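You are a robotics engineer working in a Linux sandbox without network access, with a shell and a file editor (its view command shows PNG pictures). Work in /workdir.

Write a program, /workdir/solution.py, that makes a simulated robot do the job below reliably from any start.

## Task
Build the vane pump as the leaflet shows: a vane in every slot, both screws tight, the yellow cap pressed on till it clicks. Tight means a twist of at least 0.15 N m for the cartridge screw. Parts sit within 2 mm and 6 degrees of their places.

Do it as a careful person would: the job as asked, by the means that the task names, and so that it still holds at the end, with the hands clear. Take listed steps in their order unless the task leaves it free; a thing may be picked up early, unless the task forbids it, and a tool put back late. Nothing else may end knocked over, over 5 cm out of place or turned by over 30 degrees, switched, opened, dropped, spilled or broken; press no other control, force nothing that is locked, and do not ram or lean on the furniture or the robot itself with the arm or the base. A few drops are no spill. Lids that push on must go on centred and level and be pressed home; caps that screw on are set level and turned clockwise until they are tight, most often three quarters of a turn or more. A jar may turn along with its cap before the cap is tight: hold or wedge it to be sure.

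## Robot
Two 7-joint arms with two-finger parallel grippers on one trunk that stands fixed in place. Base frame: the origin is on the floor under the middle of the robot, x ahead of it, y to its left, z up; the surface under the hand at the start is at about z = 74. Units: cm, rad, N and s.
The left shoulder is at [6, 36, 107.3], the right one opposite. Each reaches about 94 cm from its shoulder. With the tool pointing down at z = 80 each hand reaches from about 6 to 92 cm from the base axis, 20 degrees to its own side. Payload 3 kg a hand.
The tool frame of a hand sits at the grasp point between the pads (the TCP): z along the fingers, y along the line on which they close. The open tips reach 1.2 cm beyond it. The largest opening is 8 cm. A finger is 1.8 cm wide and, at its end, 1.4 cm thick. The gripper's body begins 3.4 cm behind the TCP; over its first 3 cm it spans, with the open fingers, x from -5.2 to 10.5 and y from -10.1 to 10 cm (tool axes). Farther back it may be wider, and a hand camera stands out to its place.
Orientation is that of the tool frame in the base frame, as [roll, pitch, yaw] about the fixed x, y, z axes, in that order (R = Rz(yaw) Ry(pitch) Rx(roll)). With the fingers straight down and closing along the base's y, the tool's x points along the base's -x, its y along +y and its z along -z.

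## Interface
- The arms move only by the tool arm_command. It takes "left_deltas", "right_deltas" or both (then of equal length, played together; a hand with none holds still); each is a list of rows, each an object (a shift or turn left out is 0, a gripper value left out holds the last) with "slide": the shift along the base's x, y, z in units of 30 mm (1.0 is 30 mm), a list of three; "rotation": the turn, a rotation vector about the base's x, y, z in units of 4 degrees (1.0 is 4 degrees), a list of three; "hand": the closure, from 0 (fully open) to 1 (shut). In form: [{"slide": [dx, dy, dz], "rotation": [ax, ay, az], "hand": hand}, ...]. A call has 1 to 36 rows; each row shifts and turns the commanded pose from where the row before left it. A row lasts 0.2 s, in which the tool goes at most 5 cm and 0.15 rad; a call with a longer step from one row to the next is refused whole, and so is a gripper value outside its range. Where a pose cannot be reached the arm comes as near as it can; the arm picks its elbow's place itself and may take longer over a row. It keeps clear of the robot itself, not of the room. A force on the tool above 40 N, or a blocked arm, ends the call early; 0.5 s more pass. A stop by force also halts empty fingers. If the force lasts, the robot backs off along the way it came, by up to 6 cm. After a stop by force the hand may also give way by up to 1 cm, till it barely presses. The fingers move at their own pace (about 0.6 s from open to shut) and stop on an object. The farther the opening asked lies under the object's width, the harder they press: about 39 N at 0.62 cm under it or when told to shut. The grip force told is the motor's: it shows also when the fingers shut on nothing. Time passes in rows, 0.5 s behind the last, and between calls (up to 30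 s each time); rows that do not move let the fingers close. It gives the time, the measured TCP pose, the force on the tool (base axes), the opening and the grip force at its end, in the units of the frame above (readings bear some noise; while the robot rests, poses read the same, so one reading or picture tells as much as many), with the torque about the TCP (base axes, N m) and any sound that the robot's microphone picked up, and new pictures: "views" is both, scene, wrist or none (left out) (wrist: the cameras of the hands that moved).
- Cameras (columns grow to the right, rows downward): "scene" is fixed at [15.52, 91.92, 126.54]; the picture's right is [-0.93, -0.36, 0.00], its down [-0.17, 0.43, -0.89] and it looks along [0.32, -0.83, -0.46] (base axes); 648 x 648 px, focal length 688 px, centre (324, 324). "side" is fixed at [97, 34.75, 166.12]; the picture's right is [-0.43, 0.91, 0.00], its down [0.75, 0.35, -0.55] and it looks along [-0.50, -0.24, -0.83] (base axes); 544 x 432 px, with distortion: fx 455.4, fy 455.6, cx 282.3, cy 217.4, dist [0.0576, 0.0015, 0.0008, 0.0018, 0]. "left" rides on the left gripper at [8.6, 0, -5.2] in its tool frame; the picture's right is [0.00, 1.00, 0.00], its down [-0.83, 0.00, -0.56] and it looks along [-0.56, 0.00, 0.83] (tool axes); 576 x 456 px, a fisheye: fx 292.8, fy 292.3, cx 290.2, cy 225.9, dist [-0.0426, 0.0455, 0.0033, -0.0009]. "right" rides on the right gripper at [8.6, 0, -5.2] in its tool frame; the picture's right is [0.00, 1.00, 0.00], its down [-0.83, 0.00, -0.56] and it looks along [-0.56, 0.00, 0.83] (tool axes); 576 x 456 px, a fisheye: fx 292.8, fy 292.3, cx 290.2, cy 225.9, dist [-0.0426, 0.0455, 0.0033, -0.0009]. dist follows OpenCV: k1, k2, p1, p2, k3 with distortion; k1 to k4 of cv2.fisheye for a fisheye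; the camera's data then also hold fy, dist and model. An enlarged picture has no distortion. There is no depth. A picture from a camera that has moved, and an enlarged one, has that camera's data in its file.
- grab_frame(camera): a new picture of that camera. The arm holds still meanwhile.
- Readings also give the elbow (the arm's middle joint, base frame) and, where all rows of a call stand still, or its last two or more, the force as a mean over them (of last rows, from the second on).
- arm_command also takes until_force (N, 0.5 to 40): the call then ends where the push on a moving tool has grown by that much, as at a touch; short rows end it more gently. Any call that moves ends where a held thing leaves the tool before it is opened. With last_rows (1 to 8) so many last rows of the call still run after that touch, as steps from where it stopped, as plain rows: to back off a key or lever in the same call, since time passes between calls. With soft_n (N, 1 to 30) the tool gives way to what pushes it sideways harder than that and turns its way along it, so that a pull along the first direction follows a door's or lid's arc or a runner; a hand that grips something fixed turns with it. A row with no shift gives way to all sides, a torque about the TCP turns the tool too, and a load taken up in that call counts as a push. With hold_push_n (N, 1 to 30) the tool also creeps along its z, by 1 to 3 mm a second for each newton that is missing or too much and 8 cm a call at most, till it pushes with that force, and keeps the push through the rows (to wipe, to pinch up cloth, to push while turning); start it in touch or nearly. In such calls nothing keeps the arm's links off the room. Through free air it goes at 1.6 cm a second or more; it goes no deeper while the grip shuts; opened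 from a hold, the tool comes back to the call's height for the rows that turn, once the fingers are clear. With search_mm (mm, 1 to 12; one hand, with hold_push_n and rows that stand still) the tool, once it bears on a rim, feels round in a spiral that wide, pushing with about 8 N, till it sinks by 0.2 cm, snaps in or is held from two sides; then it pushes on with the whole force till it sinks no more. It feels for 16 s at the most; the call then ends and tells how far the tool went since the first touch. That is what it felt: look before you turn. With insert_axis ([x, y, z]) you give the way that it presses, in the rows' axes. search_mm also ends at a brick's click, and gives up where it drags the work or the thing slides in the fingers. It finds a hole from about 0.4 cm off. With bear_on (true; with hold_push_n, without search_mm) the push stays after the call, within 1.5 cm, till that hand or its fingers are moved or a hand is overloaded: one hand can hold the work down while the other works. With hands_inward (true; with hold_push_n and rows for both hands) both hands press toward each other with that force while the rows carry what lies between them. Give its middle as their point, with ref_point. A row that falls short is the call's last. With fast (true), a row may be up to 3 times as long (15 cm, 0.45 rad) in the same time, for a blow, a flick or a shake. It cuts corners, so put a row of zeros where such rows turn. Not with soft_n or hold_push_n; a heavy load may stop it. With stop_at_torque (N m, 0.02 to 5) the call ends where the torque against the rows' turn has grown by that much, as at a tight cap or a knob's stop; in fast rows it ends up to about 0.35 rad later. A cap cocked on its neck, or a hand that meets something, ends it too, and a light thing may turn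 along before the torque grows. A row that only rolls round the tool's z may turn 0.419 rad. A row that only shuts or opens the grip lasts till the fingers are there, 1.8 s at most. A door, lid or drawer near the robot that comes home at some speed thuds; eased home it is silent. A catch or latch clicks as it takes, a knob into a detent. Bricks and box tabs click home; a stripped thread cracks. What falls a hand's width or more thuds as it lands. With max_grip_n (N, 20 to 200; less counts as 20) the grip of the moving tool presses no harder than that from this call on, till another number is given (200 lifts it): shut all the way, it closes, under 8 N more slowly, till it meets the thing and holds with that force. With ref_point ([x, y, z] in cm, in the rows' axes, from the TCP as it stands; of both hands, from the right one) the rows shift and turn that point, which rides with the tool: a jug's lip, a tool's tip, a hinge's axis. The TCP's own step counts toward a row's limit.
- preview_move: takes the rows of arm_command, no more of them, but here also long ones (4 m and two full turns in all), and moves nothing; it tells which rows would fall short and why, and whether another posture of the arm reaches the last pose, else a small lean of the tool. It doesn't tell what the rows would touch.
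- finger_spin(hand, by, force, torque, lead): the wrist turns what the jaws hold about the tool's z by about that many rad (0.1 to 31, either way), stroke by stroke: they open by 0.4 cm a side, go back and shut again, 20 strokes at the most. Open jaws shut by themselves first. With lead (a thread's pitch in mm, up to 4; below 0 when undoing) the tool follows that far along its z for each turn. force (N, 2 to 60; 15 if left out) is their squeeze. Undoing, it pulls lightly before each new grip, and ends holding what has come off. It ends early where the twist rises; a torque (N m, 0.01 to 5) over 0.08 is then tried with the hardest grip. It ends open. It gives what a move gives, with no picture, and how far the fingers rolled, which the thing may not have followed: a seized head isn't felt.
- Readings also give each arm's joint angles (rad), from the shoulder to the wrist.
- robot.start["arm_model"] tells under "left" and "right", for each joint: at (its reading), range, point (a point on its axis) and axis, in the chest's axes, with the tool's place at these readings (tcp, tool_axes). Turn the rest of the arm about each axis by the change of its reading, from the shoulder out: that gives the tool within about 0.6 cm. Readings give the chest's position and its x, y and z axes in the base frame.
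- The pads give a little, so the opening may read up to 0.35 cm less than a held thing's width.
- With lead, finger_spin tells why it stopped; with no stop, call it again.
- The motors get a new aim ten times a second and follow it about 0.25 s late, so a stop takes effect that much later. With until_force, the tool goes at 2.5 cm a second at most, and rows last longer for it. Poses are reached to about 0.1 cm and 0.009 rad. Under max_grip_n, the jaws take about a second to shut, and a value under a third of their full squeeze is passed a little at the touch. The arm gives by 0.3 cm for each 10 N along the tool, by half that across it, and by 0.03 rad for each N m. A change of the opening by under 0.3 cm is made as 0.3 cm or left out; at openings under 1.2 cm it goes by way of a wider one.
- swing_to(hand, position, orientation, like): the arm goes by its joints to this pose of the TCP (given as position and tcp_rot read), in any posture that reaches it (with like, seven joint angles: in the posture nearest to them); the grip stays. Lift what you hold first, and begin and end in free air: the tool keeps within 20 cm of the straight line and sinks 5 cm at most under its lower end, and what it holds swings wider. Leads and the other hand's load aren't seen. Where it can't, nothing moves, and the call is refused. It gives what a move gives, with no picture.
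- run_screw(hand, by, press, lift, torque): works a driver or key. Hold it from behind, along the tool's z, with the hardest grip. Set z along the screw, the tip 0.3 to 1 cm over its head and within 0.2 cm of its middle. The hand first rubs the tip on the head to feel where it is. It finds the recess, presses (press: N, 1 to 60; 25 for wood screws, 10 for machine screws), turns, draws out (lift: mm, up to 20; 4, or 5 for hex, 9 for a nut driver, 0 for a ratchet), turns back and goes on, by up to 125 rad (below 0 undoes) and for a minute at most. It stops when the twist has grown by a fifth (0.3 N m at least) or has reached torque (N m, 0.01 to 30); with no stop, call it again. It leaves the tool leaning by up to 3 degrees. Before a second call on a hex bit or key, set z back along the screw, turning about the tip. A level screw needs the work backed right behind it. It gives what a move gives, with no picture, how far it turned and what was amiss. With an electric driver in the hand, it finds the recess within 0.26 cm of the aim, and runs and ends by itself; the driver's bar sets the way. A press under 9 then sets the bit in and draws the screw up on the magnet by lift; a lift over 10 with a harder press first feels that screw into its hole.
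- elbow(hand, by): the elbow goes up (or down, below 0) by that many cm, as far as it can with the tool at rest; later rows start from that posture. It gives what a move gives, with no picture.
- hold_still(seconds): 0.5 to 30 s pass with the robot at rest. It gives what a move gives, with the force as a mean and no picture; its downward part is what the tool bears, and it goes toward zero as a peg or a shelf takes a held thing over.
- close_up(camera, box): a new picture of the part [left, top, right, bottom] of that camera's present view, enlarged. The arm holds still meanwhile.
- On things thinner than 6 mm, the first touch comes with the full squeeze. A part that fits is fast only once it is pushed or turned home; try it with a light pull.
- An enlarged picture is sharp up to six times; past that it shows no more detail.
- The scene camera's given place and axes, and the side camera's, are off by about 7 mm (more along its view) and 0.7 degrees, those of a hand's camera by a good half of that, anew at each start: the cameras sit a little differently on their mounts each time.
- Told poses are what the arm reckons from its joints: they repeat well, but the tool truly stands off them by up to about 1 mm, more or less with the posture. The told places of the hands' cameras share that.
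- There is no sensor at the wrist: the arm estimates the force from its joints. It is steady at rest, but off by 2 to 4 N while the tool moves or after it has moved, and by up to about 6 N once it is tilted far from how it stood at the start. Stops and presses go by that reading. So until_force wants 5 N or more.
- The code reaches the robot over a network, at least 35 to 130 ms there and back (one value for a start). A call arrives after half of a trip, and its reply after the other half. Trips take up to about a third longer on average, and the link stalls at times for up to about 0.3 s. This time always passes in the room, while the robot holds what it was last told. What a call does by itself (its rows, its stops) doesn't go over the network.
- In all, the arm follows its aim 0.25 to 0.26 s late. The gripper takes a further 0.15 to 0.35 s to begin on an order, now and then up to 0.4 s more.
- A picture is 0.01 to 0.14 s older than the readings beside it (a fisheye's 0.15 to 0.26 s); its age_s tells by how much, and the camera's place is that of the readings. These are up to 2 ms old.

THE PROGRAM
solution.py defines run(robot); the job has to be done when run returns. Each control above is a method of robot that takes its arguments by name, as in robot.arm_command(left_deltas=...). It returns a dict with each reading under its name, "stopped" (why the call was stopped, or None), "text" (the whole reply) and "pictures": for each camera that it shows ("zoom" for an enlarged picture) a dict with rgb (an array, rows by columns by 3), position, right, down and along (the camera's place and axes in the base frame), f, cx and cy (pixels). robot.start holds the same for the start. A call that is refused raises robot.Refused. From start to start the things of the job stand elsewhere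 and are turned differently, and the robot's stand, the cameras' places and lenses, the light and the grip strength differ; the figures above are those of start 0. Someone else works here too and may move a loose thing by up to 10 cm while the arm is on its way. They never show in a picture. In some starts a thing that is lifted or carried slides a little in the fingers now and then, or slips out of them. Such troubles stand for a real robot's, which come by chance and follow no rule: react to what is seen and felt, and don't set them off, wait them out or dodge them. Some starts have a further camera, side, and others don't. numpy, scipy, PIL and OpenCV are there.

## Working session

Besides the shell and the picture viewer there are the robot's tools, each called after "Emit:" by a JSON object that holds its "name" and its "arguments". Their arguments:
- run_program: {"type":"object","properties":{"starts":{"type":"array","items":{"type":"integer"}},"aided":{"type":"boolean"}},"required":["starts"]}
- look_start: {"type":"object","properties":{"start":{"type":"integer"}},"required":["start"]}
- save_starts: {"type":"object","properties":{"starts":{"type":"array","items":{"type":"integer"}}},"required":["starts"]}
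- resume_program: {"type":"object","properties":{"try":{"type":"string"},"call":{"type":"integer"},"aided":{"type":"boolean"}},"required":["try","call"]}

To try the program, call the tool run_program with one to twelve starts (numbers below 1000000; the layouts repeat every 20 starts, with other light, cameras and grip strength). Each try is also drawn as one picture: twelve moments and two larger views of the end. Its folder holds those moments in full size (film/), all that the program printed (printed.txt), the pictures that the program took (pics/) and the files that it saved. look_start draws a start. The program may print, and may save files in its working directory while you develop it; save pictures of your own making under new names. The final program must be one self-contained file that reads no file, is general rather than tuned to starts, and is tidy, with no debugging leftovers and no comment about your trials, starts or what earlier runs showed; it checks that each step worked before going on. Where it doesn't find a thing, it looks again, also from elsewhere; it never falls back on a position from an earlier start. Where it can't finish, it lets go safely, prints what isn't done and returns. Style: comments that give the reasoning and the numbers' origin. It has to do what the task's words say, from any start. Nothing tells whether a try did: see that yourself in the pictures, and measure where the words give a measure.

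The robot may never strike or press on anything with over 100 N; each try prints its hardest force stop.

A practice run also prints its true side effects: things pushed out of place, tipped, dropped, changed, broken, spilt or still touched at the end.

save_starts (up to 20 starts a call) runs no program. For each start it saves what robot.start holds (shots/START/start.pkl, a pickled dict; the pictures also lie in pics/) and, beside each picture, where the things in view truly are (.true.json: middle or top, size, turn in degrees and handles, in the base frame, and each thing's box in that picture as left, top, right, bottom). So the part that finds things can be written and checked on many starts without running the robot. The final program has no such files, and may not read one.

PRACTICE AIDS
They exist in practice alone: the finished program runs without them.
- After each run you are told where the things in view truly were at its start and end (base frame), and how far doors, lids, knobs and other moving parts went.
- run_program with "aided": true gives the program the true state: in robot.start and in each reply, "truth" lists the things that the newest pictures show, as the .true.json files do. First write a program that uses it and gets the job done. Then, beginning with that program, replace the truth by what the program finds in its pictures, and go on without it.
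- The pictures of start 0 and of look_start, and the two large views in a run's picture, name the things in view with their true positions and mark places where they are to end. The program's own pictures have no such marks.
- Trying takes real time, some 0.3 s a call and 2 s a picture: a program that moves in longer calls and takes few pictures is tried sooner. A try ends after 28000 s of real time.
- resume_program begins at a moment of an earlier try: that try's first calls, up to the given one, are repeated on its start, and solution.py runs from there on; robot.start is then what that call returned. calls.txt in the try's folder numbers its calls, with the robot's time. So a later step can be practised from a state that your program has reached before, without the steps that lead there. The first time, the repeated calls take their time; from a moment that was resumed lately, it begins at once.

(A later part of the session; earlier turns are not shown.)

```bash
cd /workdir && cat src/3*.py src/4*.py src/5*.py
```

```text
# ---------------------------------------------------------------- seeing

# Where a hand's camera nominally sits, in tool axes (from the task). Its true mount is off by a
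# few mm and is measured at each start: six numbers, a shift and a turn.
CAMERA = Pose([8.6, 0, -5.2], turn([0, -np.arcsin(0.5624), 0]) @ about_z(PI / 2))
TIP = 1.2                         # the fingers reach this far beyond the TCP


def pixels(lens, rays):
    """Where rays (camera axes) fall in a picture, be it a fisheye's or an enlarged one."""
    if lens.get("model") == "fisheye":
        r = np.hypot(rays[..., 0], rays[..., 1]) + 1e-9
        t = np.minimum(np.arctan2(r, rays[..., 2]), 1.3)
        scale = t * np.polyval([*lens["dist"][::-1], 1], t * t) / r
    else:
        scale = 1 / np.maximum(rays[..., 2], 1e-3)
    focal = [lens["f"], lens.get("fy", lens["f"])]
    return rays[..., :2] * scale[..., None] * focal + [lens["cx"] - 0.5, lens["cy"] - 0.5]


class View:
    """A picture of a hand's camera, with the tool's pose at that moment."""

    def __init__(self, picture, tool, mount, opening):
        self.lens, self.tool, self.mount, self.opening = picture, tool, mount, opening
        self.rgb = picture["rgb"]
        # The square root evens out the grain between dark and bright parts.
        self.tone = cv2.GaussianBlur(np.sqrt(self.rgb.astype(np.float32) + 4), (0, 0), 1.0)

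    def camera(self):
        return self.tool * Pose(CAMERA.p + self.mount[:3], turn(self.mount[3:]) @ CAMERA.R)

    def project(self, points):
        return pixels(self.lens, self.camera().into(points))

    def shows(self, points):
        uv = self.project(points)
        return ((uv > 4) & (uv < np.array(self.rgb.shape[1::-1]) - 5)).all(axis=-1)

    def sample(self, image, points):
        uv = self.project(points).astype(np.float32)
        return cv2.remap(image, uv[..., 0], uv[..., 1], cv2.INTER_LINEAR, borderMode=cv2.BORDER_REPLICATE)

    def in_fingers(self, points):
        x, y, z = np.moveaxis(self.tool.into(points), -1, 0)
        out = abs(y) - self.opening / 2
        flare = np.maximum(-z - 0.5, 0)
        return (abs(x) < 1.05) & (z < TIP + 0.1) & (out > 0.02) & (out < 1.5 + flare)

    def pixels_per_cm(self, point):
        return self.lens["f"] / np.linalg.norm(point - self.camera().p)


def flat_grid(centre, half, step):
    """Points of a level square; the first index runs along x, the second along y."""
    a = np.arange(-round(half / step), round(half / step) + 1) * step
    x, y = np.meshgrid(a, a, indexing="ij")
    return np.asarray(centre) + np.stack([x, y, 0 * x], axis=-1)


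def edge_field(view, grid):
    """Edges on a level plane as (cos, sin) of their doubled direction: bright on dark counts as
    dark on bright, since the metal's shade changes with the view. Strong edges saturate at 1."""
    image = view.sample(view.tone, grid)
    gx, gy = cv2.Scharr(image, -1, 0, 1) / 32, cv2.Scharr(image, -1, 1, 0) / 32
    field = np.dstack([(gy * gy - gx * gx).sum(axis=2), (-2 * gx * gy).sum(axis=2)])
    field *= (view.shows(grid) / ((gx * gx + gy * gy).sum(axis=2) + 0.04))[..., None]
    return cv2.GaussianBlur(field.astype(np.float32), (0, 0), 1.0)


def search(view, shape, guess, span, turns=(0.0,), count=3):
    """The best few poses within `span` cm of the guess, over the given turns about the vertical."""
    eye = view.camera().p
    edges = shape.seen(view, guess)
    if len(edges) < 8:
        return []
    plane = np.median(guess.out(edges[:, :3])[:, 2])
    pivot = guess.out(np.mean([edge[:, 2].mean() for edge in shape.edges]) * UP)
    centre = eye + (pivot - eye) * (plane - eye[2]) / (pivot[2] - eye[2])

    def flatten(points):
        return (eye + (points - eye) * ((plane - eye[2]) / (points[:, 2:] - eye[2])) - centre)[:, :2]

    reach = 1.15 * np.linalg.norm(flatten(guess.out(edges[:, :3])), axis=1).max() + 0.3
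    step = np.clip(reach / 70, 0.035, 0.08)
    half = int(reach / step)
    grid = flat_grid(centre, (half + int(span / step)) * step, step)
    field, found = edge_field(view, grid), []
    for angle in turns:
        pose = Pose(pivot + about_z(angle) @ (guess.p - pivot), about_z(angle) @ guess.R)
        world = placed(shape.seen(view, pose) if angle else edges, pose)
        at = flatten(world[:, :3])
        along = flatten(world[:, :3] + 0.01 * world[:, 3:]) - at
        doubled = 2 * np.arctan2(along[:, 1], along[:, 0])
        template = np.zeros((2 * half + 1, 2 * half + 1, 2), np.float32)
        cell = np.clip(np.rint(at / step).astype(int) + half, 0, 2 * half)
        np.add.at(template, tuple(cell.T), np.stack([np.cos(doubled), np.sin(doubled)], axis=1))
        score = cv2.matchTemplate(field, template, cv2.TM_CCORR) / max(len(world), len(edges))
        best = np.unravel_index(score.argmax(), score.shape)
        shift = (np.array(best) - len(score) // 2) * step
        found.append((score.max(), angle, Pose(pose.p + [*shift, 0], pose.R)))
    kept = []
    for score, angle, pose in sorted(found, key=lambda item: -item[0]):
        if len(kept) < count and all(abs(angle - other) > 0.2 for other, _ in kept):
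            kept.append((angle, pose))
    return [pose for _, pose in kept]


def nearest_edges(view, edges, window):
    """For each model point, the picture's edge across it within `window` pixels:
    its pixel, the direction across, and a weight that is 0 where there is none."""
    uv = view.project(edges[:, :3])
    along = view.project(edges[:, :3] + 0.01 * edges[:, 3:]) - uv
    along /= np.linalg.norm(along, axis=1, keepdims=True) + 1e-12
    across = along[:, ::-1] * [1, -1]
    steps = np.arange(-window - 1, window + 1.1, 0.5)
    profile = 0
    for aside in (-2, 0, 2):
        at = (uv[:, None] + steps[:, None] * across[:, None] + aside * along[:, None]).astype(np.float32)
        profile += cv2.remap(view.tone, at[..., 0], at[..., 1], cv2.INTER_LINEAR,
                             borderMode=cv2.BORDER_REPLICATE) / 3
    slope, steps = np.linalg.norm(profile[:, 2:] - profile[:, :-2], axis=2), steps[1:-1]
    peak = (slope[:, 1:-1] >= slope[:, :-2]) & (slope[:, 1:-1] > slope[:, 2:])
    merit = peak * np.minimum(slope[:, 1:-1], 0.6) * np.exp(-0.5 * (steps[1:-1] / (0.6 * window)) ** 2)
    rows, best = np.arange(len(uv)), merit.argmax(axis=1) + 1
    before, top, after = (slope[rows, best + k] for k in (-1, 0, 1))
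    offset = steps[best] + 0.25 * (before - after) / np.minimum(before - 2 * top + after, -1e-9)
    weight = (merit.max(axis=1) > 0) * (top > 0.15) * np.minimum(top / 0.6, 1)
    return uv + np.where(weight > 0, offset, 0)[:, None] * across, across, weight


def agreement(view, shape, pose):
    """The share of the shape's edges that the picture shows within 0.35 mm of their places."""
    edges = shape.seen(view, pose)
    if len(edges) < 8:
        return 0.0
    edges, scale = placed(edges, pose), view.pixels_per_cm(pose.p)
    at, across, weight = nearest_edges(view, edges, max(3, 0.1 * scale))
    miss = abs(((view.project(edges[:, :3]) - at) * across).sum(axis=1))
    return float(np.mean(np.minimum(2 * weight, 1) * (miss < max(1.0, 0.035 * scale))))


def refine(view, shape, pose, spread, axes=np.eye(3), windows=(0.14, 0.08, 0.04)):
    """Pull the shape onto the picture's edges. `spread` is how far it may be off: three shifts
    and three turns along `axes`, 0 for what is known."""
    spread, scale = np.array(spread, float), view.pixels_per_cm(pose.p)
    free, x = spread > 0, np.zeros(np.count_nonzero(spread))

    def moved(x):
        change = np.zeros(6)
        change[free] = x * spread[free]
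        return Pose(pose.p + axes @ change[:3], turn(axes @ change[3:]) @ pose.R)

    for window in windows:
        edges = shape.seen(view, moved(x))
        if len(edges) < 8:
            break
        window = max(2.0, window * scale)
        at, across, weight = nearest_edges(view, placed(edges, moved(x)), window)

        def misses(x):
            miss = ((view.project(moved(x).out(edges[:, :3])) - at) * across).sum(axis=1)
            return np.concatenate([miss * weight, x])

        x = least_squares(misses, x, loss="cauchy", f_scale=max(window / 4, 0.6), max_nfev=6).x
    return moved(x)


def locate(view, shape, guess, span, swing=None, rise=0.0):
    """The pose and agreement of a part within `span` of the guess, turned by up to `swing` from it
    (any way if left out). It is at the guess's height, or with `rise` about that much off it."""
    swing = shape.period / 2 if swing is None else swing
    turns = np.arange(-int(swing / 0.05), int(swing / 0.05) + 1) * 0.05
    spread = [0.5, 0.5, rise, rise / 30, rise / 30, 0.2 if shape.period else 0]
    windows = (0.25, 0.2, 0.14, 0.08, 0.04) if rise else (0.14, 0.08, 0.04)
    poses = [refine(view, shape, pose, spread, windows=windows) for pose in search(view, shape, guess, span, turns)]
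    return max([(pose, agreement(view, shape, pose)) for pose in poses] + [(guess, 0.0)], key=lambda item: item[1])


def locate_held(view, shape, guess):
    """The pose and agreement of a part between the fingers. It can only have slid along the pads
    and swung about the line on which they close; of equal fits the nearer to the guess wins."""
    edges = view.tool.into(guess.out(shape.seen(view, guess)[:, :3]))
    along = shape.seen(view, guess)[:, 3:] @ guess.R.T @ view.tool.R
    step = 0.06 * view.pixels_per_cm(guess.p)
    gx, gy = cv2.Scharr(view.tone, -1, 1, 0) / 32, cv2.Scharr(view.tone, -1, 0, 1) / 32
    field = np.dstack([(gy * gy - gx * gx).sum(axis=2), (-2 * gx * gy).sum(axis=2)])
    field = cv2.GaussianBlur(field / ((gx * gx + gy * gy).sum(axis=2) + 0.03)[..., None], (0, 0), step / 2)
    shifts = block((-0.3, 0.3), (0, 0), (-0.6, 1.2), (7, 1, 37))
    found = []
    for swing in np.arange(-0.3, 0.31, 0.025):
        R = turn([0, swing, 0])
        points = view.tool.out(edges @ R.T + shifts[:, None])
        ahead = view.project(points + 0.01 * along @ R.T @ view.tool.R.T) - view.project(points)
        doubled = 2 * np.arctan2(ahead[..., 1], ahead[..., 0])
        seen = view.sample(field, points)
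        score = (seen[..., 0] * np.cos(doubled) + seen[..., 1] * np.sin(doubled)).mean(axis=1)
        found.append((score.max(), view.tool * Pose(shifts[score.argmax()], R) * view.tool.inverse() * guess))
    starts = [guess] + [pose for _, pose in sorted(found, key=lambda item: -item[0])[:3]]
    poses = [refine(view, shape, pose, [0.02, 0.05, 0.04, 0.005, 0.005, 0.005], view.tool.R, (0.1, 0.06, 0.04))
             for pose in starts]
    merits = [agreement(view, shape, pose) for pose in poses]
    best = int(np.argmax(np.array(merits) + [0.2, 0, 0, 0]))
    return poses[best], merits[best]


def fit_mount(views, shape, poses):
    """The camera mount under which all views of one part on the bench agree on its pose.
    Sets the mount that the views share; returns the part's pose and the least agreement."""
    mount = views[0].mount
    middle = np.mean([pose.p for pose in poses], axis=0)
    x = np.concatenate([mount, middle[:2], [poses[0].yaw]])
    spread = np.array([0.4] * 3 + [0.008] * 3 + [9, 9, 9])         # the task's mounting errors
    for window in (3, 4, 3):
        seen = [shape.seen(view, pose) for view, pose in zip(views, poses)]
        found = [nearest_edges(view, placed(edges, pose), window)
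                 for view, edges, pose in zip(views, seen, poses)]

        def misses(x):
            mount[:] = x[:6]
            pose = standing([x[6], x[7], TABLE], x[8])
            rows = [((view.project(pose.out(edges[:, :3])) - at) * across).sum(axis=1) * weight
                    for view, edges, (at, across, weight) in zip(views, seen, found)]
            return np.concatenate(rows + [x[:6] / spread[:6]])

        x = least_squares(misses, x, loss="soft_l1", x_scale=spread, max_nfev=20).x
        mount[:] = x[:6]
        pose = standing([x[6], x[7], TABLE], x[8])
        poses = [refine(view, shape, pose, [0.5, 0.5, 0, 0, 0, 0.2]) for view in views]
    return pose, max(apart(pose.p, other.p) for other in poses)


# ---------------------------------------------------------------- finding things on the bench

CELL = 0.25                       # cm per cell of the maps; a screw is three cells wide

# kind: colour, height at which it shows, core (half length, half width), distances from the core
# (where the colour begins, where it ends, where it is surely over) and the share that it fills.
SPOTS = {
    "body": ("red", 1.5, (0, 0), (0, 7.5, 9.0), 0.2),
    "rack": ("blue", 1.5, (9.0, 0), (0, 0.8, 2.2), 0.8),
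    "key": ("orange", 10.0, (2.6, 0), (0, 0.6, 1.5), 1),
    "plate": ("warm", 0.8, (0, 0), (1.5, 4.0, 5.0), 0.85),
    "ring": ("grey", 1.7, (0, 0), (3.2, 4.2, 5.3), 0.95),
    "rotor": ("grey", 1.5, (0, 0), (1.0, 2.4, 3.5), 0.95),
    "cap": ("warm", 1.0, (0, 0), (0, 1.9, 2.8), 1),
    "bush": ("warm", 1.7, (0, 0), (0.5, 1.2, 1.9), 0.85),
    "screw": ("dark", 0.5, (1.9, 0), (0, 0.3, 1.0), 1),
}


def ramp(x, low, high):
    return np.clip((x - low) / (high - low), 0, 1)


def disc(radius):
    return cv2.getStructuringElement(cv2.MORPH_ELLIPSE, (2 * int(radius / CELL) + 1,) * 2)


def colours(view):
    """How far each pixel is of each colour, 0 to 1. Log ratios of the channels, less those of the
    green bench in the same picture, don't depend on the light, the shade or the camera's cast."""
    log = np.log(cv2.GaussianBlur(view.rgb.astype(np.float32), (0, 0), 0.8) + 8)
    green, blue = log[..., 1] - log[..., 0], log[..., 2] - log[..., 1]
    sample = (green > 0.14) & (blue < 0.15) & (view.rgb[..., 1] > 50)
    if sample.any():
        green, blue = green - np.median(green[sample]), blue - np.median(blue[sample])
    around = np.log(cv2.medianBlur(np.ascontiguousarray(view.rgb[..., 1]), 41) + 8.0, dtype=np.float32)
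    bluish, reddish = ramp(blue, 0.2, 0.35), ramp(-green, 0.45, 0.6)
    dark = ramp(around - log.max(axis=2), 0.45, 0.85) * (1 - bluish)
    yellowish, fiery = ramp(-blue, 0.1, 0.22), ramp(-green, 0.8, 0.9)
    pale = ramp(-green, 0.08, 0.15)
    return {"bench": (1 - pale) * (1 - yellowish) * (1 - ramp(blue, 0.08, 0.16)) * (1 - dark),
            "grey": np.maximum(pale * (1 - yellowish) * (1 - reddish) * (1 - bluish), dark),
            "warm": yellowish * (1 - fiery), "orange": yellowish * fiery,
            "red": reddish * (1 - yellowish), "blue": bluish, "dark": dark}


def in_sight(view, points):
    """The fingers show beyond 45 degrees from the tool's axis, and the fisheye's corners are black."""
    ray = view.tool.into(points) - CAMERA.p
    ahead = view.camera().into(points)
    return (view.shows(points) & (ray[..., 0] > -ray[..., 2])
            & (ahead[..., 2] > 0.55 * np.linalg.norm(ahead, axis=-1)))


def core_distance(half, core, angle):
    a = np.arange(-half, half + 1) * CELL
    x, y = np.meshgrid(a, a, indexing="ij")
    u, v = x * np.cos(angle) + y * np.sin(angle), y * np.cos(angle) - x * np.sin(angle)
    return np.hypot(np.maximum(abs(u) - core[0], 0), np.maximum(abs(v) - core[1], 0))


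def mean_over(image, mask):
    return cv2.filter2D(image, -1, (mask / mask.sum()).astype(np.float32), borderType=cv2.BORDER_CONSTANT)


Spot = namedtuple("Spot", "kind score length pose")


def spots(view, kinds):
    """Whatever in a wide picture has the colour and the outline of a kind."""
    maps, eye, found = colours(view), view.camera().p, []
    height = eye[2] - TABLE
    ground = flat_grid(at_height(eye, TABLE), min(34, 1.2 * height), CELL)
    # Floor and leaflet (with its drawings of the same parts) are wider than any part: 14 cm tells.
    other = (view.sample(maps["bench"], ground) < 0.5) | ~in_sight(view, ground)
    wide = cv2.morphologyEx(other.astype(np.uint8), cv2.MORPH_OPEN, disc(7))
    for kind in kinds:
        colour, z, core, (start, end, over), fill = SPOTS[kind]
        grid = ground + z * UP
        below = (ground[..., :2] - eye[:2]) * height / (height - z) / CELL + len(ground) // 2
        clear = 1 - cv2.remap(wide, *below[..., ::-1].astype(np.float32).transpose(2, 0, 1),
                              cv2.INTER_NEAREST, borderValue=1)
        image = (view.sample(maps[colour], grid) * clear).astype(np.float32)
        rival = image
        if colour in ("grey", "warm", "dark"):      # shadows and rims of other things look alike
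            rival = np.maximum(image, 1 - view.sample(maps["bench"] + maps["blue"], grid))
        half = int((core[0] + over + 1) / CELL)
        angles = np.arange(0, PI, 0.7 / core[0]) if core[0] else [0.0]
        scores = []
        for angle in angles:
            d = core_distance(half, core, angle)
            beside = mean_over(rival, (d > over) & (d < over + 0.8))
            if start > 2:
                beside += mean_over(image, d < start - 1.5)
            scores.append(mean_over(image, (d >= start) & (d <= end)) / fill - beside)
        score = np.max(scores, axis=0)
        for i, j in np.argwhere((score == cv2.dilate(score, disc(2))) & (score > 0.45)):
            if min(i, j) < half or max(i, j) >= len(score) - half:
                continue
            # The colour's middle and long axis are finer than the steps of the search.
            d = core_distance(half, core, angles[int(np.argmax([s[i, j] for s in scores]))])
            window = (slice(i - half, i + half + 1), slice(j - half, j + half + 1))
            if not in_sight(view, grid[window][d < over]).all():
                continue
            points, weights = grid[window][d < over][:, :2], image[window][d < over]
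            middle = np.average(points, axis=0, weights=weights)
            sizes, axes = np.linalg.eigh(np.cov(points.T, aweights=weights))
            slant = apart(middle, eye) / height
            found.append(Spot(kind, min(score[i, j], 1) - 0.3 * slant ** 2, np.sqrt(12 * sizes[1]),
                              standing(at_height(middle, TABLE), np.arctan2(axes[1, 1], axes[0, 1]))))
    return found


MAP = flat_grid((60, 0, TABLE), 70, CELL)[100:-100]            # x from 15 to 105, y to 70 each way


def bench_map(views):
    """Where any view shows the bare bench, and where the views show something else."""
    bench, seen = np.zeros((2, *MAP.shape[:2]), bool)
    for view in views:
        sight = in_sight(view, MAP)
        bench |= sight & (view.sample(colours(view)["bench"], MAP) > 0.5)
        seen |= sight
    return bench, seen & ~bench


LEAFLET_WIDE, LEAFLET_DEEP, LEAFLET_TALL = 42.6, 14.6, 26.7


def find_leaflet(bench, other):
    """The middle of the leaflet's lower edge, x pointing away from the robot; None if none stands near."""
    wide = cv2.morphologyEx((~bench).astype(np.uint8), cv2.MORPH_OPEN, disc(7))
    image = (other * cv2.dilate(wide, disc(3)) - 1.0 * bench)[::2, ::2].astype(np.float32)
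    a = np.arange(-54, 55) * 2 * CELL
    x, y = np.meshgrid(a, a, indexing="ij")
    best = (1.2, None)
    for angle in np.radians(np.arange(-44, 45, 2)):
        u, v = x * np.cos(angle) + y * np.sin(angle), abs(y * np.cos(angle) - x * np.sin(angle))
        board = (u > 0) & (u < 2) & (v < LEAFLET_WIDE / 2)
        before = (abs(u) < 2) & (v < LEAFLET_WIDE / 2 + 3) & ~board
        score = mean_over(image, board) - mean_over(image, before)
        if score.max() > best[0]:
            i, j = np.unravel_index(score.argmax(), score.shape)
            best = (score.max(), standing(MAP[2 * i, 2 * j], angle))
    return best[1]


def footprint(spot):
    """Points along a spot's core, and how far from them no other thing can have its middle."""
    _, _, core, (_, end, _), _ = SPOTS[spot.kind]
    return spot.pose.out(np.linspace(-core[0], core[0], 9)[:, None] * [1, 0, 0]), end + 0.6


def sort_out(found, wanted, taken=()):
    """The best spots of each kind, as many as wanted. Large kinds choose first, for their rims
    and shadows look like small ones. `taken` holds footprints that are accounted for."""
    chosen, taken = [], list(taken)
    for kind in SPOTS:
        mine = []
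        for spot in sorted((s for s in found if s.kind == kind), key=lambda s: -s.score):
            free = all(min(apart(spot.pose.p, p) for p in points) > reach for points, reach in taken)
            if len(mine) < wanted.get(kind, 0) and (free or kind == "key"):
                mine.append(spot)
                taken += [footprint(spot)] if kind != "key" else []
        chosen += mine
    return chosen


# ---------------------------------------------------------------- an arm

class Trouble(Exception):
    """A step didn't go as it should; it can be tried again after a fresh look."""


def hand_points(opening):
    """Points on the fingers and on the rest of the hand, in tool axes. The sizes are the task's,
    split up as a side view of the hand shows them."""
    profile = [(0, TIP), (0.7, TIP), (1.4, TIP), (1.4, 0.3), (1.35, -0.6), (1.8, -1.2), (2.2, -1.8), (2.5, -2.3)]
    fingers = [(x, side * (opening / 2 + out), z) for out, z in profile
               for x in (-0.9, -0.45, 0, 0.45, 0.9) for side in (-1, 1)]
    return np.array(fingers), HAND


HAND = np.vstack([block((-2.4, 2.4), (-10.2, 10.2), (-11, -3.4), (4, 15, 3)),        # palm
                  block((-5.2, -3), (-1.8, 1.8), (-8.5, -4.3), (2, 3, 3)),           # box on its back
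                  block((7, 11.2), (-1.8, 1.8), (-8.5, -3.4), (3, 3, 3)),            # camera
                  block((3.5, 5.5), (-1, 1), (-7, -7), (2, 2, 1)),                   # its bracket
                  block((-4.5, 4.5), (-9.5, 9.5), (-16, -12), (3, 7, 2)),            # flange and buttons
                  block((-6, 6), (-6, 6), (-30, -18), (4, 4, 4))])                   # wrist


class Arm:
    def __init__(self, robot, readings, side):
        self.robot, self.readings, self.side = robot, readings, side
        self.sign = 1 if side == "left" else -1
        self.shoulder = np.array([6, 36 * self.sign, 107.3])
        self.mount = np.zeros(6)
        self.lens, self.rested = None, False
        self.aim = self.pose()        # rows count from the pose last commanded, not from the one reached

    def read(self, name):
        return self.readings[f"{self.side}_{name}"]

    def pose(self):
        return Pose(self.read("position"), Rotation.from_euler("xyz", self.read("tcp_rot")).as_matrix())

    def azimuth(self, point):
        return float(np.arctan2(*(point - self.shoulder)[1::-1]))

    def yaw(self, pose):
        """The tool's yaw counted as the last joint must go: its 328 degrees lie 45 off centre."""
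        middle = self.azimuth(pose.p - 20 * pose.R[:, 2]) - self.sign * PI / 4
        return middle + wrap(np.arctan2(-pose.R[0, 1], pose.R[1, 1]) - middle)

    def stretch(self, pose):
        """From the shoulder to the wrist, which lies 20.7 cm behind the TCP and 8.8 cm aside
        (from the arm's model). The arm is straight at 71.9 cm."""
        behind = pose.p - 20.7 * pose.R[:, 2] - self.shoulder
        along = behind @ pose.R[:, 2]
        return float(np.hypot(along, np.sqrt(behind @ behind - along ** 2) - 8.8))

    def reaches(self, pose):
        off_centre = self.yaw(pose) - self.azimuth(pose.p - 20 * pose.R[:, 2]) + self.sign * PI / 4
        slant = PI - pose.lean
        return 26 < self.stretch(pose) < 70.3 and abs(off_centre) < 2.65 - 0.3 * slant

    def track(self, start, goal, step):
        """Poses from start to goal, at most `step` cm and 0.14 rad apart."""
        yaws = self.yaw(start), self.yaw(goal)
        leans = [about_z(-yaw) @ pose.R for yaw, pose in zip(yaws, (start, goal))]
        tilting = turn_between(*leans)
        angle = np.hypot(yaws[1] - yaws[0], np.linalg.norm(tilting))
        count = int(np.ceil(max(np.linalg.norm(goal.p - start.p) / step, angle / 0.14, 1)))
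        return [Pose(start.p + t * (goal.p - start.p),
                     about_z(yaws[0] + t * (yaws[1] - yaws[0])) @ turn(t * tilting) @ leans[0])
                for t in np.arange(1, count + 1) / count]

    def call(self, control, **arguments):
        reply = getattr(self.robot, control)(**arguments)
        self.readings.update(reply)
        self.rested = control != "arm_command"
        return reply

    def play(self, rows, **options):
        for first in range(0, len(rows), 36):
            reply = self.call("arm_command", **{f"{self.side}_deltas": rows[first:first + 36]}, **options)
            if reply["stopped"]:
                break
        return reply

    def move(self, *goals, step=4.5, opening=None, **options):
        """Go through the goals. Returns whether the last was reached with no stop."""
        rows = []
        for goal in goals:
            for pose in self.track(self.aim, goal, step):
                rows.append({"slide": ((pose.p - self.aim.p) / 3).tolist(),
                             "rotation": (np.degrees(turn_between(self.aim.R, pose.R)) / 4).tolist()})
                self.aim = pose
        if opening is not None:
            rows[0]["hand"] = 1 - opening / 8
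        stopped = self.play(rows, **options)["stopped"]
        now = self.pose()
        miss, skew = np.linalg.norm(now.p - self.aim.p), np.linalg.norm(turn_between(now.R, self.aim.R))
        if stopped or miss > 0.25 or skew > 0.02:
            self.aim = now
        return not stopped and miss < 0.6 and skew < 0.05

    def settle(self, goal, within=0.035):
        """The joints stick by up to a millimetre at the tool; small extra steps take most of it out."""
        for _ in range(3):
            now = self.pose()
            miss, skew = goal.p - now.p, turn_between(now.R, goal.R)
            if np.hypot(*miss[:2]) < within and np.linalg.norm(skew) < 0.008:
                break
            self.aim = Pose(goal.p - 0.8 * miss, turn(-0.8 * skew) @ goal.R)
            self.move(goal)

    def set_jaws(self, opening):
        self.play([{"hand": 1 - opening / 8}])
        return self.read("opening")

    def rest(self):
        """A picture is up to 0.26 s old, so one taken right after a move shows the end of the move."""
        if not self.rested:
            self.call("hold_still", seconds=0.5)

    def view(self, picture):
        return View(picture, self.pose(), self.mount, self.read("opening"))

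    def look_round(self):
        self.rest()
        self.lens = self.call("grab_frame", camera=self.side)["pictures"][self.side]
        return self.view(self.lens)

    def look(self, point, radius):
        """An enlarged picture of what lies within `radius` of a point."""
        self.rest()
        ray = (self.pose() * Pose(CAMERA.p + self.mount[:3], CAMERA.R)).into(point)
        height, width = self.lens["rgb"].shape[:2]
        # Under a sixth of the picture's width, enlarging shows no more.
        half = int(np.clip(self.lens["f"] * np.arctan(radius / np.linalg.norm(ray)), width / 12, height / 2 - 1))
        u, v = np.clip(pixels(self.lens, ray), half, [width - half, height - half]).astype(int).tolist()
        reply = self.call("close_up", camera=self.side, box=[u - half, v - half, u + half, v + half])
        return self.view(reply["pictures"]["zoom"])
```

```bash
cd /workdir && cat src/6*.py src/7*.py
```

```text
# ---------------------------------------------------------------- the parts and how to hold them

# shape:  its edges when it stands free
# posts:  (radius, top) of the upright cylinders that enclose it
# grips:  (distance from its axis, angle in degrees) of the places to grip; None: anywhere round it
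# tips:   how high over its foot the finger tips are then
# width:  what the jaws read on it
# room:   how much wider they open to take it
Kind = namedtuple("Kind", "shape posts grips tips width room")
KINDS = {
    "pin": Kind(PIN, [(0.4, PIN_LONG)], None, 2.3, 0.7, 1.4),
    # The ring is wider than the jaws open: one finger goes into its bore, where the wall is thinnest.
    "ring": Kind(RING, [(4.4, THICK)], [(3.77, 0), (3.77, 180)], 1.1, 1.25, 1.1),
    # Rotor, vane and bush are held by their top only, as the fingers can't follow them in.
    "rotor": Kind(ROTOR, [(2.7, THICK)], [(0, a) for a in range(0, 180, 18)], 1.25, 5.35, 1.2),
    "vane": Kind(VANE, [(0.6, THICK)], [(0, 90)], 1.4, 0.35, 1.2),
    "plate": Kind(PLATE, [(4.4, DISC), (2.12, 1.45), (1.8, THICK)], None, 0.95, 4.18, 1.3),
    "bush": Kind(BUSH, [(1.3, BUSH_TALL)], None, 1.3, 2.55, 1.1),
    "screw": Kind(SCREW, [(0.65, SHANK + HEAD)], None, SHANK + 0.2, 1.25, 1.1),
    "cap": Kind(CAP, [(2.2, CAP_TALL)], None, 0.25, 4.3, 1.2),
    "key": Kind(KEY, [(0.8, 10.0)], [(0, 90)], 8.1, 1.57, 1.4),
}
ROUND_ABOUT = np.radians(np.arange(0, 360, 20))

# A lying screw rests on the rim of its head and on its tip, which slopes it by 4 degrees.
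LYING = {"screw": Pose([-2.6, 0, 0.37], turn([0, PI / 2 - 0.068, 0]))}
# How far from its foot it is gripped, its width there, across it or lengthwise, the tilts, and a cost.
LYING_GRIPS = {"screw": [(SHANK + HEAD / 2, 1.25, True, (0, 0.3, 0.75), 0), (2.7, 0.72, True, (0, 0.3), 1),
                         (1.3, 0.72, True, (0, 0.3), 2), ((SHANK + HEAD) / 2, 4.75, False, (0, 0.3), 3)]}

Grip = namedtuple("Grip", "tool width cost")


def tool_at(tips, yaw, tilt):
    """The tool's pose with the finger tips' lowest corner as low as `tips`, and their middle over it."""
    R = tool_axes(yaw, tilt)
    return Pose(tips - TIP * R[:, 2] + 0.9 * abs(np.sin(tilt)) * UP, R)


class Part:
    def __init__(self, name, pose, home=None):
        self.name, self.kind, self.pose = name, KINDS[name], pose
        self.home = home              # its place in a rack
        self.exact = home is not None

    @property
    def lying(self):
        return self.pose.lean > 0.8

    @property
    def shape(self):
        in_rack = self.home is not None and not self.lying
        return {"pin": PIN_IN_HOLE, "vane": VANE_IN_RACK}[self.name] if in_rack else self.kind.shape

    def middle(self):
        return self.pose.out(self.kind.posts[-1][1] / 2 * UP)

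    def size(self):
        return max(np.hypot(radius, top / 2) for radius, top in self.kind.posts)

    def outline(self):
        """Points on its surface, in its own frame."""
        return np.vstack([arc(radius, z, 12)[:, :3] for radius, top in self.kind.posts for z in (0, top)])

    def posts(self):
        if not self.lying:
            along = np.linspace(-3.2, 3.2, 7) if self.name == "key" else [0]
            return [(*self.pose.out([x, 0, top])[:2], radius, self.pose.p[2] + top)
                    for radius, top in self.kind.posts for x in along]
        radius, long = self.kind.posts[0]
        return [(*self.pose.out(z * UP)[:2], radius, TABLE + 2 * radius) for z in np.linspace(0.3, long - 0.3, 6)]

    def grips(self):
        """The ways to take it. A tilt gets past obstacles and farther out. What lies is taken at 45
        degrees if it is to be stood up: then the hand leans as much the other way, no more."""
        kind = self.kind
        grips = []
        if self.lying:
            axis = np.arctan2(self.pose.R[1, 2], self.pose.R[0, 2])
            for station, width, across, tilts, cost in LYING_GRIPS[self.name]:
                point = at_height(self.pose.out(station * UP), TABLE + 0.1)
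                for yaw in axis + np.array([0, PI]) + (0 if across else PI / 2):
                    grips += [Grip(tool_at(point - 0.9 * np.sin(tilt) * np.cos(tilt) * heading(yaw), yaw, tilt),
                                   width, cost + tilt) for tilt in tilts]
            return grips
        for radius, degrees in kind.grips or [(0, a) for a in range(0, 180, 20)]:
            point = self.pose.out(polar(radius, degrees, kind.tips))
            for quarter in (-PI / 2, PI / 2):
                yaw = self.pose.yaw + np.radians(degrees) + quarter
                grips += [Grip(tool_at(point, yaw, tilt), kind.width, 12 * abs(tilt))
                          for tilt in ((0,) if self.name == "key" else (0, 0.3, -0.2))]
        return grips


def clearance(posts, points):
    """How far the points are from the bench and from every post (x, y, radius, top)."""
    low, high = points.min(axis=0), points.max(axis=0)
    near = posts[(posts[:, :2] + posts[:, 2:3] > low[:2] - 3).all(axis=1)
                 & (posts[:, :2] - posts[:, 2:3] < high[:2] + 3).all(axis=1) & (posts[:, 3] > low[2] - 3)]
    beside = np.hypot(points[:, :1] - near[:, 0], points[:, 1:2] - near[:, 1]) - near[:, 2]
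    return min(np.maximum(beside, points[:, 2:] - near[:, 3]).min(initial=3), low[2] - TABLE)


def room_for(posts, tool, opening):
    """What is left round the hand beyond a margin of 0.5 mm at the fingers and 5 mm elsewhere."""
    fingers, hand = hand_points(opening)
    return min(clearance(posts, tool.out(fingers)) - 0.05, (clearance(posts, tool.out(hand)) - 0.5) / 2)


# ---------------------------------------------------------------- the bench and the two arms over it

HIGH = TABLE + 39                 # over everything on the bench, the leaflet too
VANE_PLACES = [(x, 0, 0.5) for x in 4.2 * np.arange(-2, 3)]          # feet, in a rack's frame
PIN_PLACES = [(x, 0, 0.6) for x in 4.4 * np.arange(-1.5, 2)]
AS_FOUND = {"screw": LYING["screw"], "key": Pose(0.6 * UP)}         # the key's tip is down in its holder
GOOD = 0.6                        # agreement of a true fit: 0.7 to 1; of a false one under 0.5


class Bench:
    """What stands where, and moves that keep clear of it."""

    def __init__(self, robot):
        self.readings = dict(robot.start)
        self.arms = [Arm(robot, self.readings, side) for side in ("left", "right")]
        self.wanted = {"body": 1, "rack": 3, "key": 1, "plate": 1, "ring": 1, "rotor": 1, "cap": 1,
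                       "bush": 1, "screw": 2}
        self.pump, self.fitted = None, []         # the body's pose; (name, pose in its frame) of what is on it
        self.parts, self.fixtures, self.racks = [], [], []
        self.bare, self.views = None, []

    # -------- obstacles

    def posts(self, without=None):
        posts = list(self.fixtures)
        if self.pump is not None:
            body = [(0, 4.5, FACE)] + [(0, radius, top) for radius, _, top in SHAFT]
            flange = [(0, 4.9, 1.5)] + [(side * x, radius, 1.5) for side in (-1, 1)
                                        for x, radius in ((2.2, 3.9), (4.2, 2.8), (6.1, 1.8))]
            posts += [(*self.pump.out([x, 0, 0])[:2], radius, TABLE + top) for x, radius, top in body + flange]
            for name, seat in self.fitted:
                posts += Part(name, self.pump * seat).posts()
        for part in self.parts:
            posts += part.posts() if part is not without else []
        return np.array(posts).reshape(-1, 4)

    def note_fixtures(self, found, leaflet):
        """Racks, key and leaflet as posts, a little larger than they are."""
        posts = []
        for spot in found:
            if spot.kind == "rack":
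                # The pins' rack is the short one (16.4 cm; the vanes' are 19), and wider and taller.
                half, radius, top = (7.0, 1.5, 2.4) if spot.length < 18.6 else (8.6, 1.1, 1.7)
                rows = [(x, radius, top) for x in np.linspace(-half, half, 19)]
                rows += [(side * (half + 1.4), 1.0, 0.7) for side in (-1, 1)]
            elif spot.kind == "key":
                rows = [(0, 2.6, 3.7)]
            else:
                continue
            posts += [(*spot.pose.out([x, 0, 0])[:2], radius, TABLE + top) for x, radius, top in rows]
        if leaflet is not None:
            board = block((1, LEAFLET_DEEP), (-LEAFLET_WIDE / 2 + 0.5, LEAFLET_WIDE / 2 - 0.5), (0, 0), (10, 22, 1))
            posts += [(*leaflet.out(p)[:2], 1.4, TABLE + min(p[0] / LEAFLET_DEEP, 1) * LEAFLET_TALL + 0.5)
                      for p in board]
        self.fixtures = posts

    # -------- moving

    def park(self, arm):
        goal = Pose([24, 56 * arm.sign, HIGH - 2], tool_axes(0.6 * arm.sign))
        if np.linalg.norm(arm.aim.p - goal.p) > 2:
            arm.move(Pose(at_height(arm.aim.p, HIGH - 2), arm.aim.R), goal)

    def travel(self, arm, goal, load=(), opening=None):
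        """Go to the goal on the lowest level on which the hand and its load clear everything by 2 cm."""
        self.park(self.arms[arm.sign > 0])
        posts = self.posts()
        points = np.vstack([*hand_points(max(arm.read("opening"), opening or 0)), np.reshape(load, (-1, 3))])
        for z in np.append(np.arange(min(arm.aim.p[2], goal.p[2]), HIGH, 2.5), HIGH):
            ends = [pose.raised(max(z - pose.p[2], 0)) for pose in (arm.aim, goal)]
            if all(clearance(posts, pose.out(points)) > 2 for pose in arm.track(*ends, 2.0)):
                break
        if not arm.move(*ends, goal, opening=opening):
            raise Trouble(f"the {arm.side} arm didn't get where it was sent")

    # -------- looking

    def survey(self):
        """Wide pictures of the whole bench, and a second round from other places if a thing is missing."""
        self.views = []
        for arm in self.arms:
            arm.move(Pose(at_height(arm.aim.p, HIGH), arm.aim.R))
        for places in (((48, 44, 0.3), (64, 44, 0.1), (64, 14, 0.1), (48, 14, 0.3)),
                       ((38, 56, 0.3), (60, 58, 0.1), (70, 28, 0.1), (56, 0, 0.2), (38, 26, 0.3))):
            for arm in self.arms:
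                self.park(self.arms[arm.sign > 0])
                for x, y, tilt in places:
                    arm.move(Pose([x, y * arm.sign, HIGH], tool_axes(0, tilt)))
                    self.views.append(arm.look_round())
            if self.take_stock():
                break

    def take_stock(self):
        """Bring the list of loose things up to date from the survey. Returns whether all were found."""
        found = sort_out([spot for view in self.views for spot in spots(view, SPOTS)], self.wanted)
        self.bare, other = bench_map(self.views)
        self.note_fixtures(found, find_leaflet(self.bare, other))
        self.racks = sorted((spot for spot in found if spot.kind == "rack"), key=lambda spot: spot.length)
        self.parts = [part for part in self.parts if part.home is not None]
        for spot in found:
            if spot.kind == "body" and (self.pump is None or apart(self.pump.p, spot.pose.p) > 4):
                self.pump = spot.pose
            elif spot.kind in KINDS:
                self.parts.append(Part(spot.kind, spot.pose * AS_FOUND.get(spot.kind, Pose())))
        return len(found) == sum(self.wanted.values())

    def look_down(self, arm, point, radius, height=17.0):
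        """An enlarged picture from nearly straight above, from any side that the arm can take."""
        posts, azimuth = self.posts(), arm.azimuth(point)
        for lift in (0, 6, 12):
            for tilt, back in ((0.3, 0), (0, 0), (0, 8), (0, 16)):
                for yaw in azimuth + np.array([0, 0.7, -0.7, 1.4, -1.4]):
                    R = tool_axes(yaw, tilt)
                    eye = point + (height + lift) * UP - (1 + back + 10 * (0.3 - tilt)) * heading(yaw)
                    pose = Pose(eye - R @ CAMERA.p, R)
                    if arm.reaches(pose) and room_for(posts, pose, 8) > 1:
                        self.travel(arm, pose)
                        return arm.look(point, radius)
        raise Trouble("no place to look from")

    def nearer_arm(self, point):
        return min(self.arms, key=lambda arm: apart(arm.shoulder, point))

    def calibrate(self, arm):
        """Measure the camera's mount: a known part has to come out in one place, seen from all sides,
        from far and from near. The body serves best; an arm that is far from it takes plate or ring."""
        targets = [(BODY, self.pump, FACE, 0)]
        targets += [(part.shape, part.pose, THICK, 10) for part in self.parts if part.name in ("plate", "ring")]
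        shape, pose, top, _ = min(targets, key=lambda t: max(apart(arm.shoulder, t[1].p), 60) + t[3])
        pose, merit = locate(self.look_down(arm, pose.out(top * UP), 8), shape, pose, 3, rise=0.5)
        pose = standing(at_height(pose.p, TABLE), pose.yaw)
        views, poses, posts = [], [], self.posts()
        point, azimuth = pose.out(top * UP), arm.azimuth(pose.p)
        for yaw, height, aside in ((0, 16, (4, 6, 0)), (1.5, 8, (0, 0, 0)), (0, 5.5, (0, 0, 0)),
                                   (-1.5, 8, (0, 0, 0)), (-2.4, 15, (2, -6, 0)), (-3.0, 7, (0, 0, 0))):
            yaw = azimuth + yaw * arm.sign
            tools = [Pose(point + (height + lift) * UP + about_z(yaw) @ aside - shy * heading(azimuth), tool_axes(yaw))
                     for shy in (0, 3, 6) for lift in (0, 3, 6)]
            tool = next((t for t in tools if arm.reaches(t) and room_for(posts, t, 8) > 0.5), None)
            if tool is not None and merit > 0.4:
                self.travel(arm, tool)
                views.append(arm.look(point, 6))
                seen, merit = locate(views[-1], shape, pose, 1.5, 0.05, rise=0.5)
                poses.append(seen)
        if merit <= 0.4 or len(views) < 4:
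            raise Trouble("the part to measure the camera on wasn't seen")
        pose, scatter = fit_mount(views, shape, poses)
        if scatter > 0.3:
            arm.mount[:] = 0
            raise Trouble("the part to measure the camera on has moved")
        if shape is BODY:
            self.pump = pose
```

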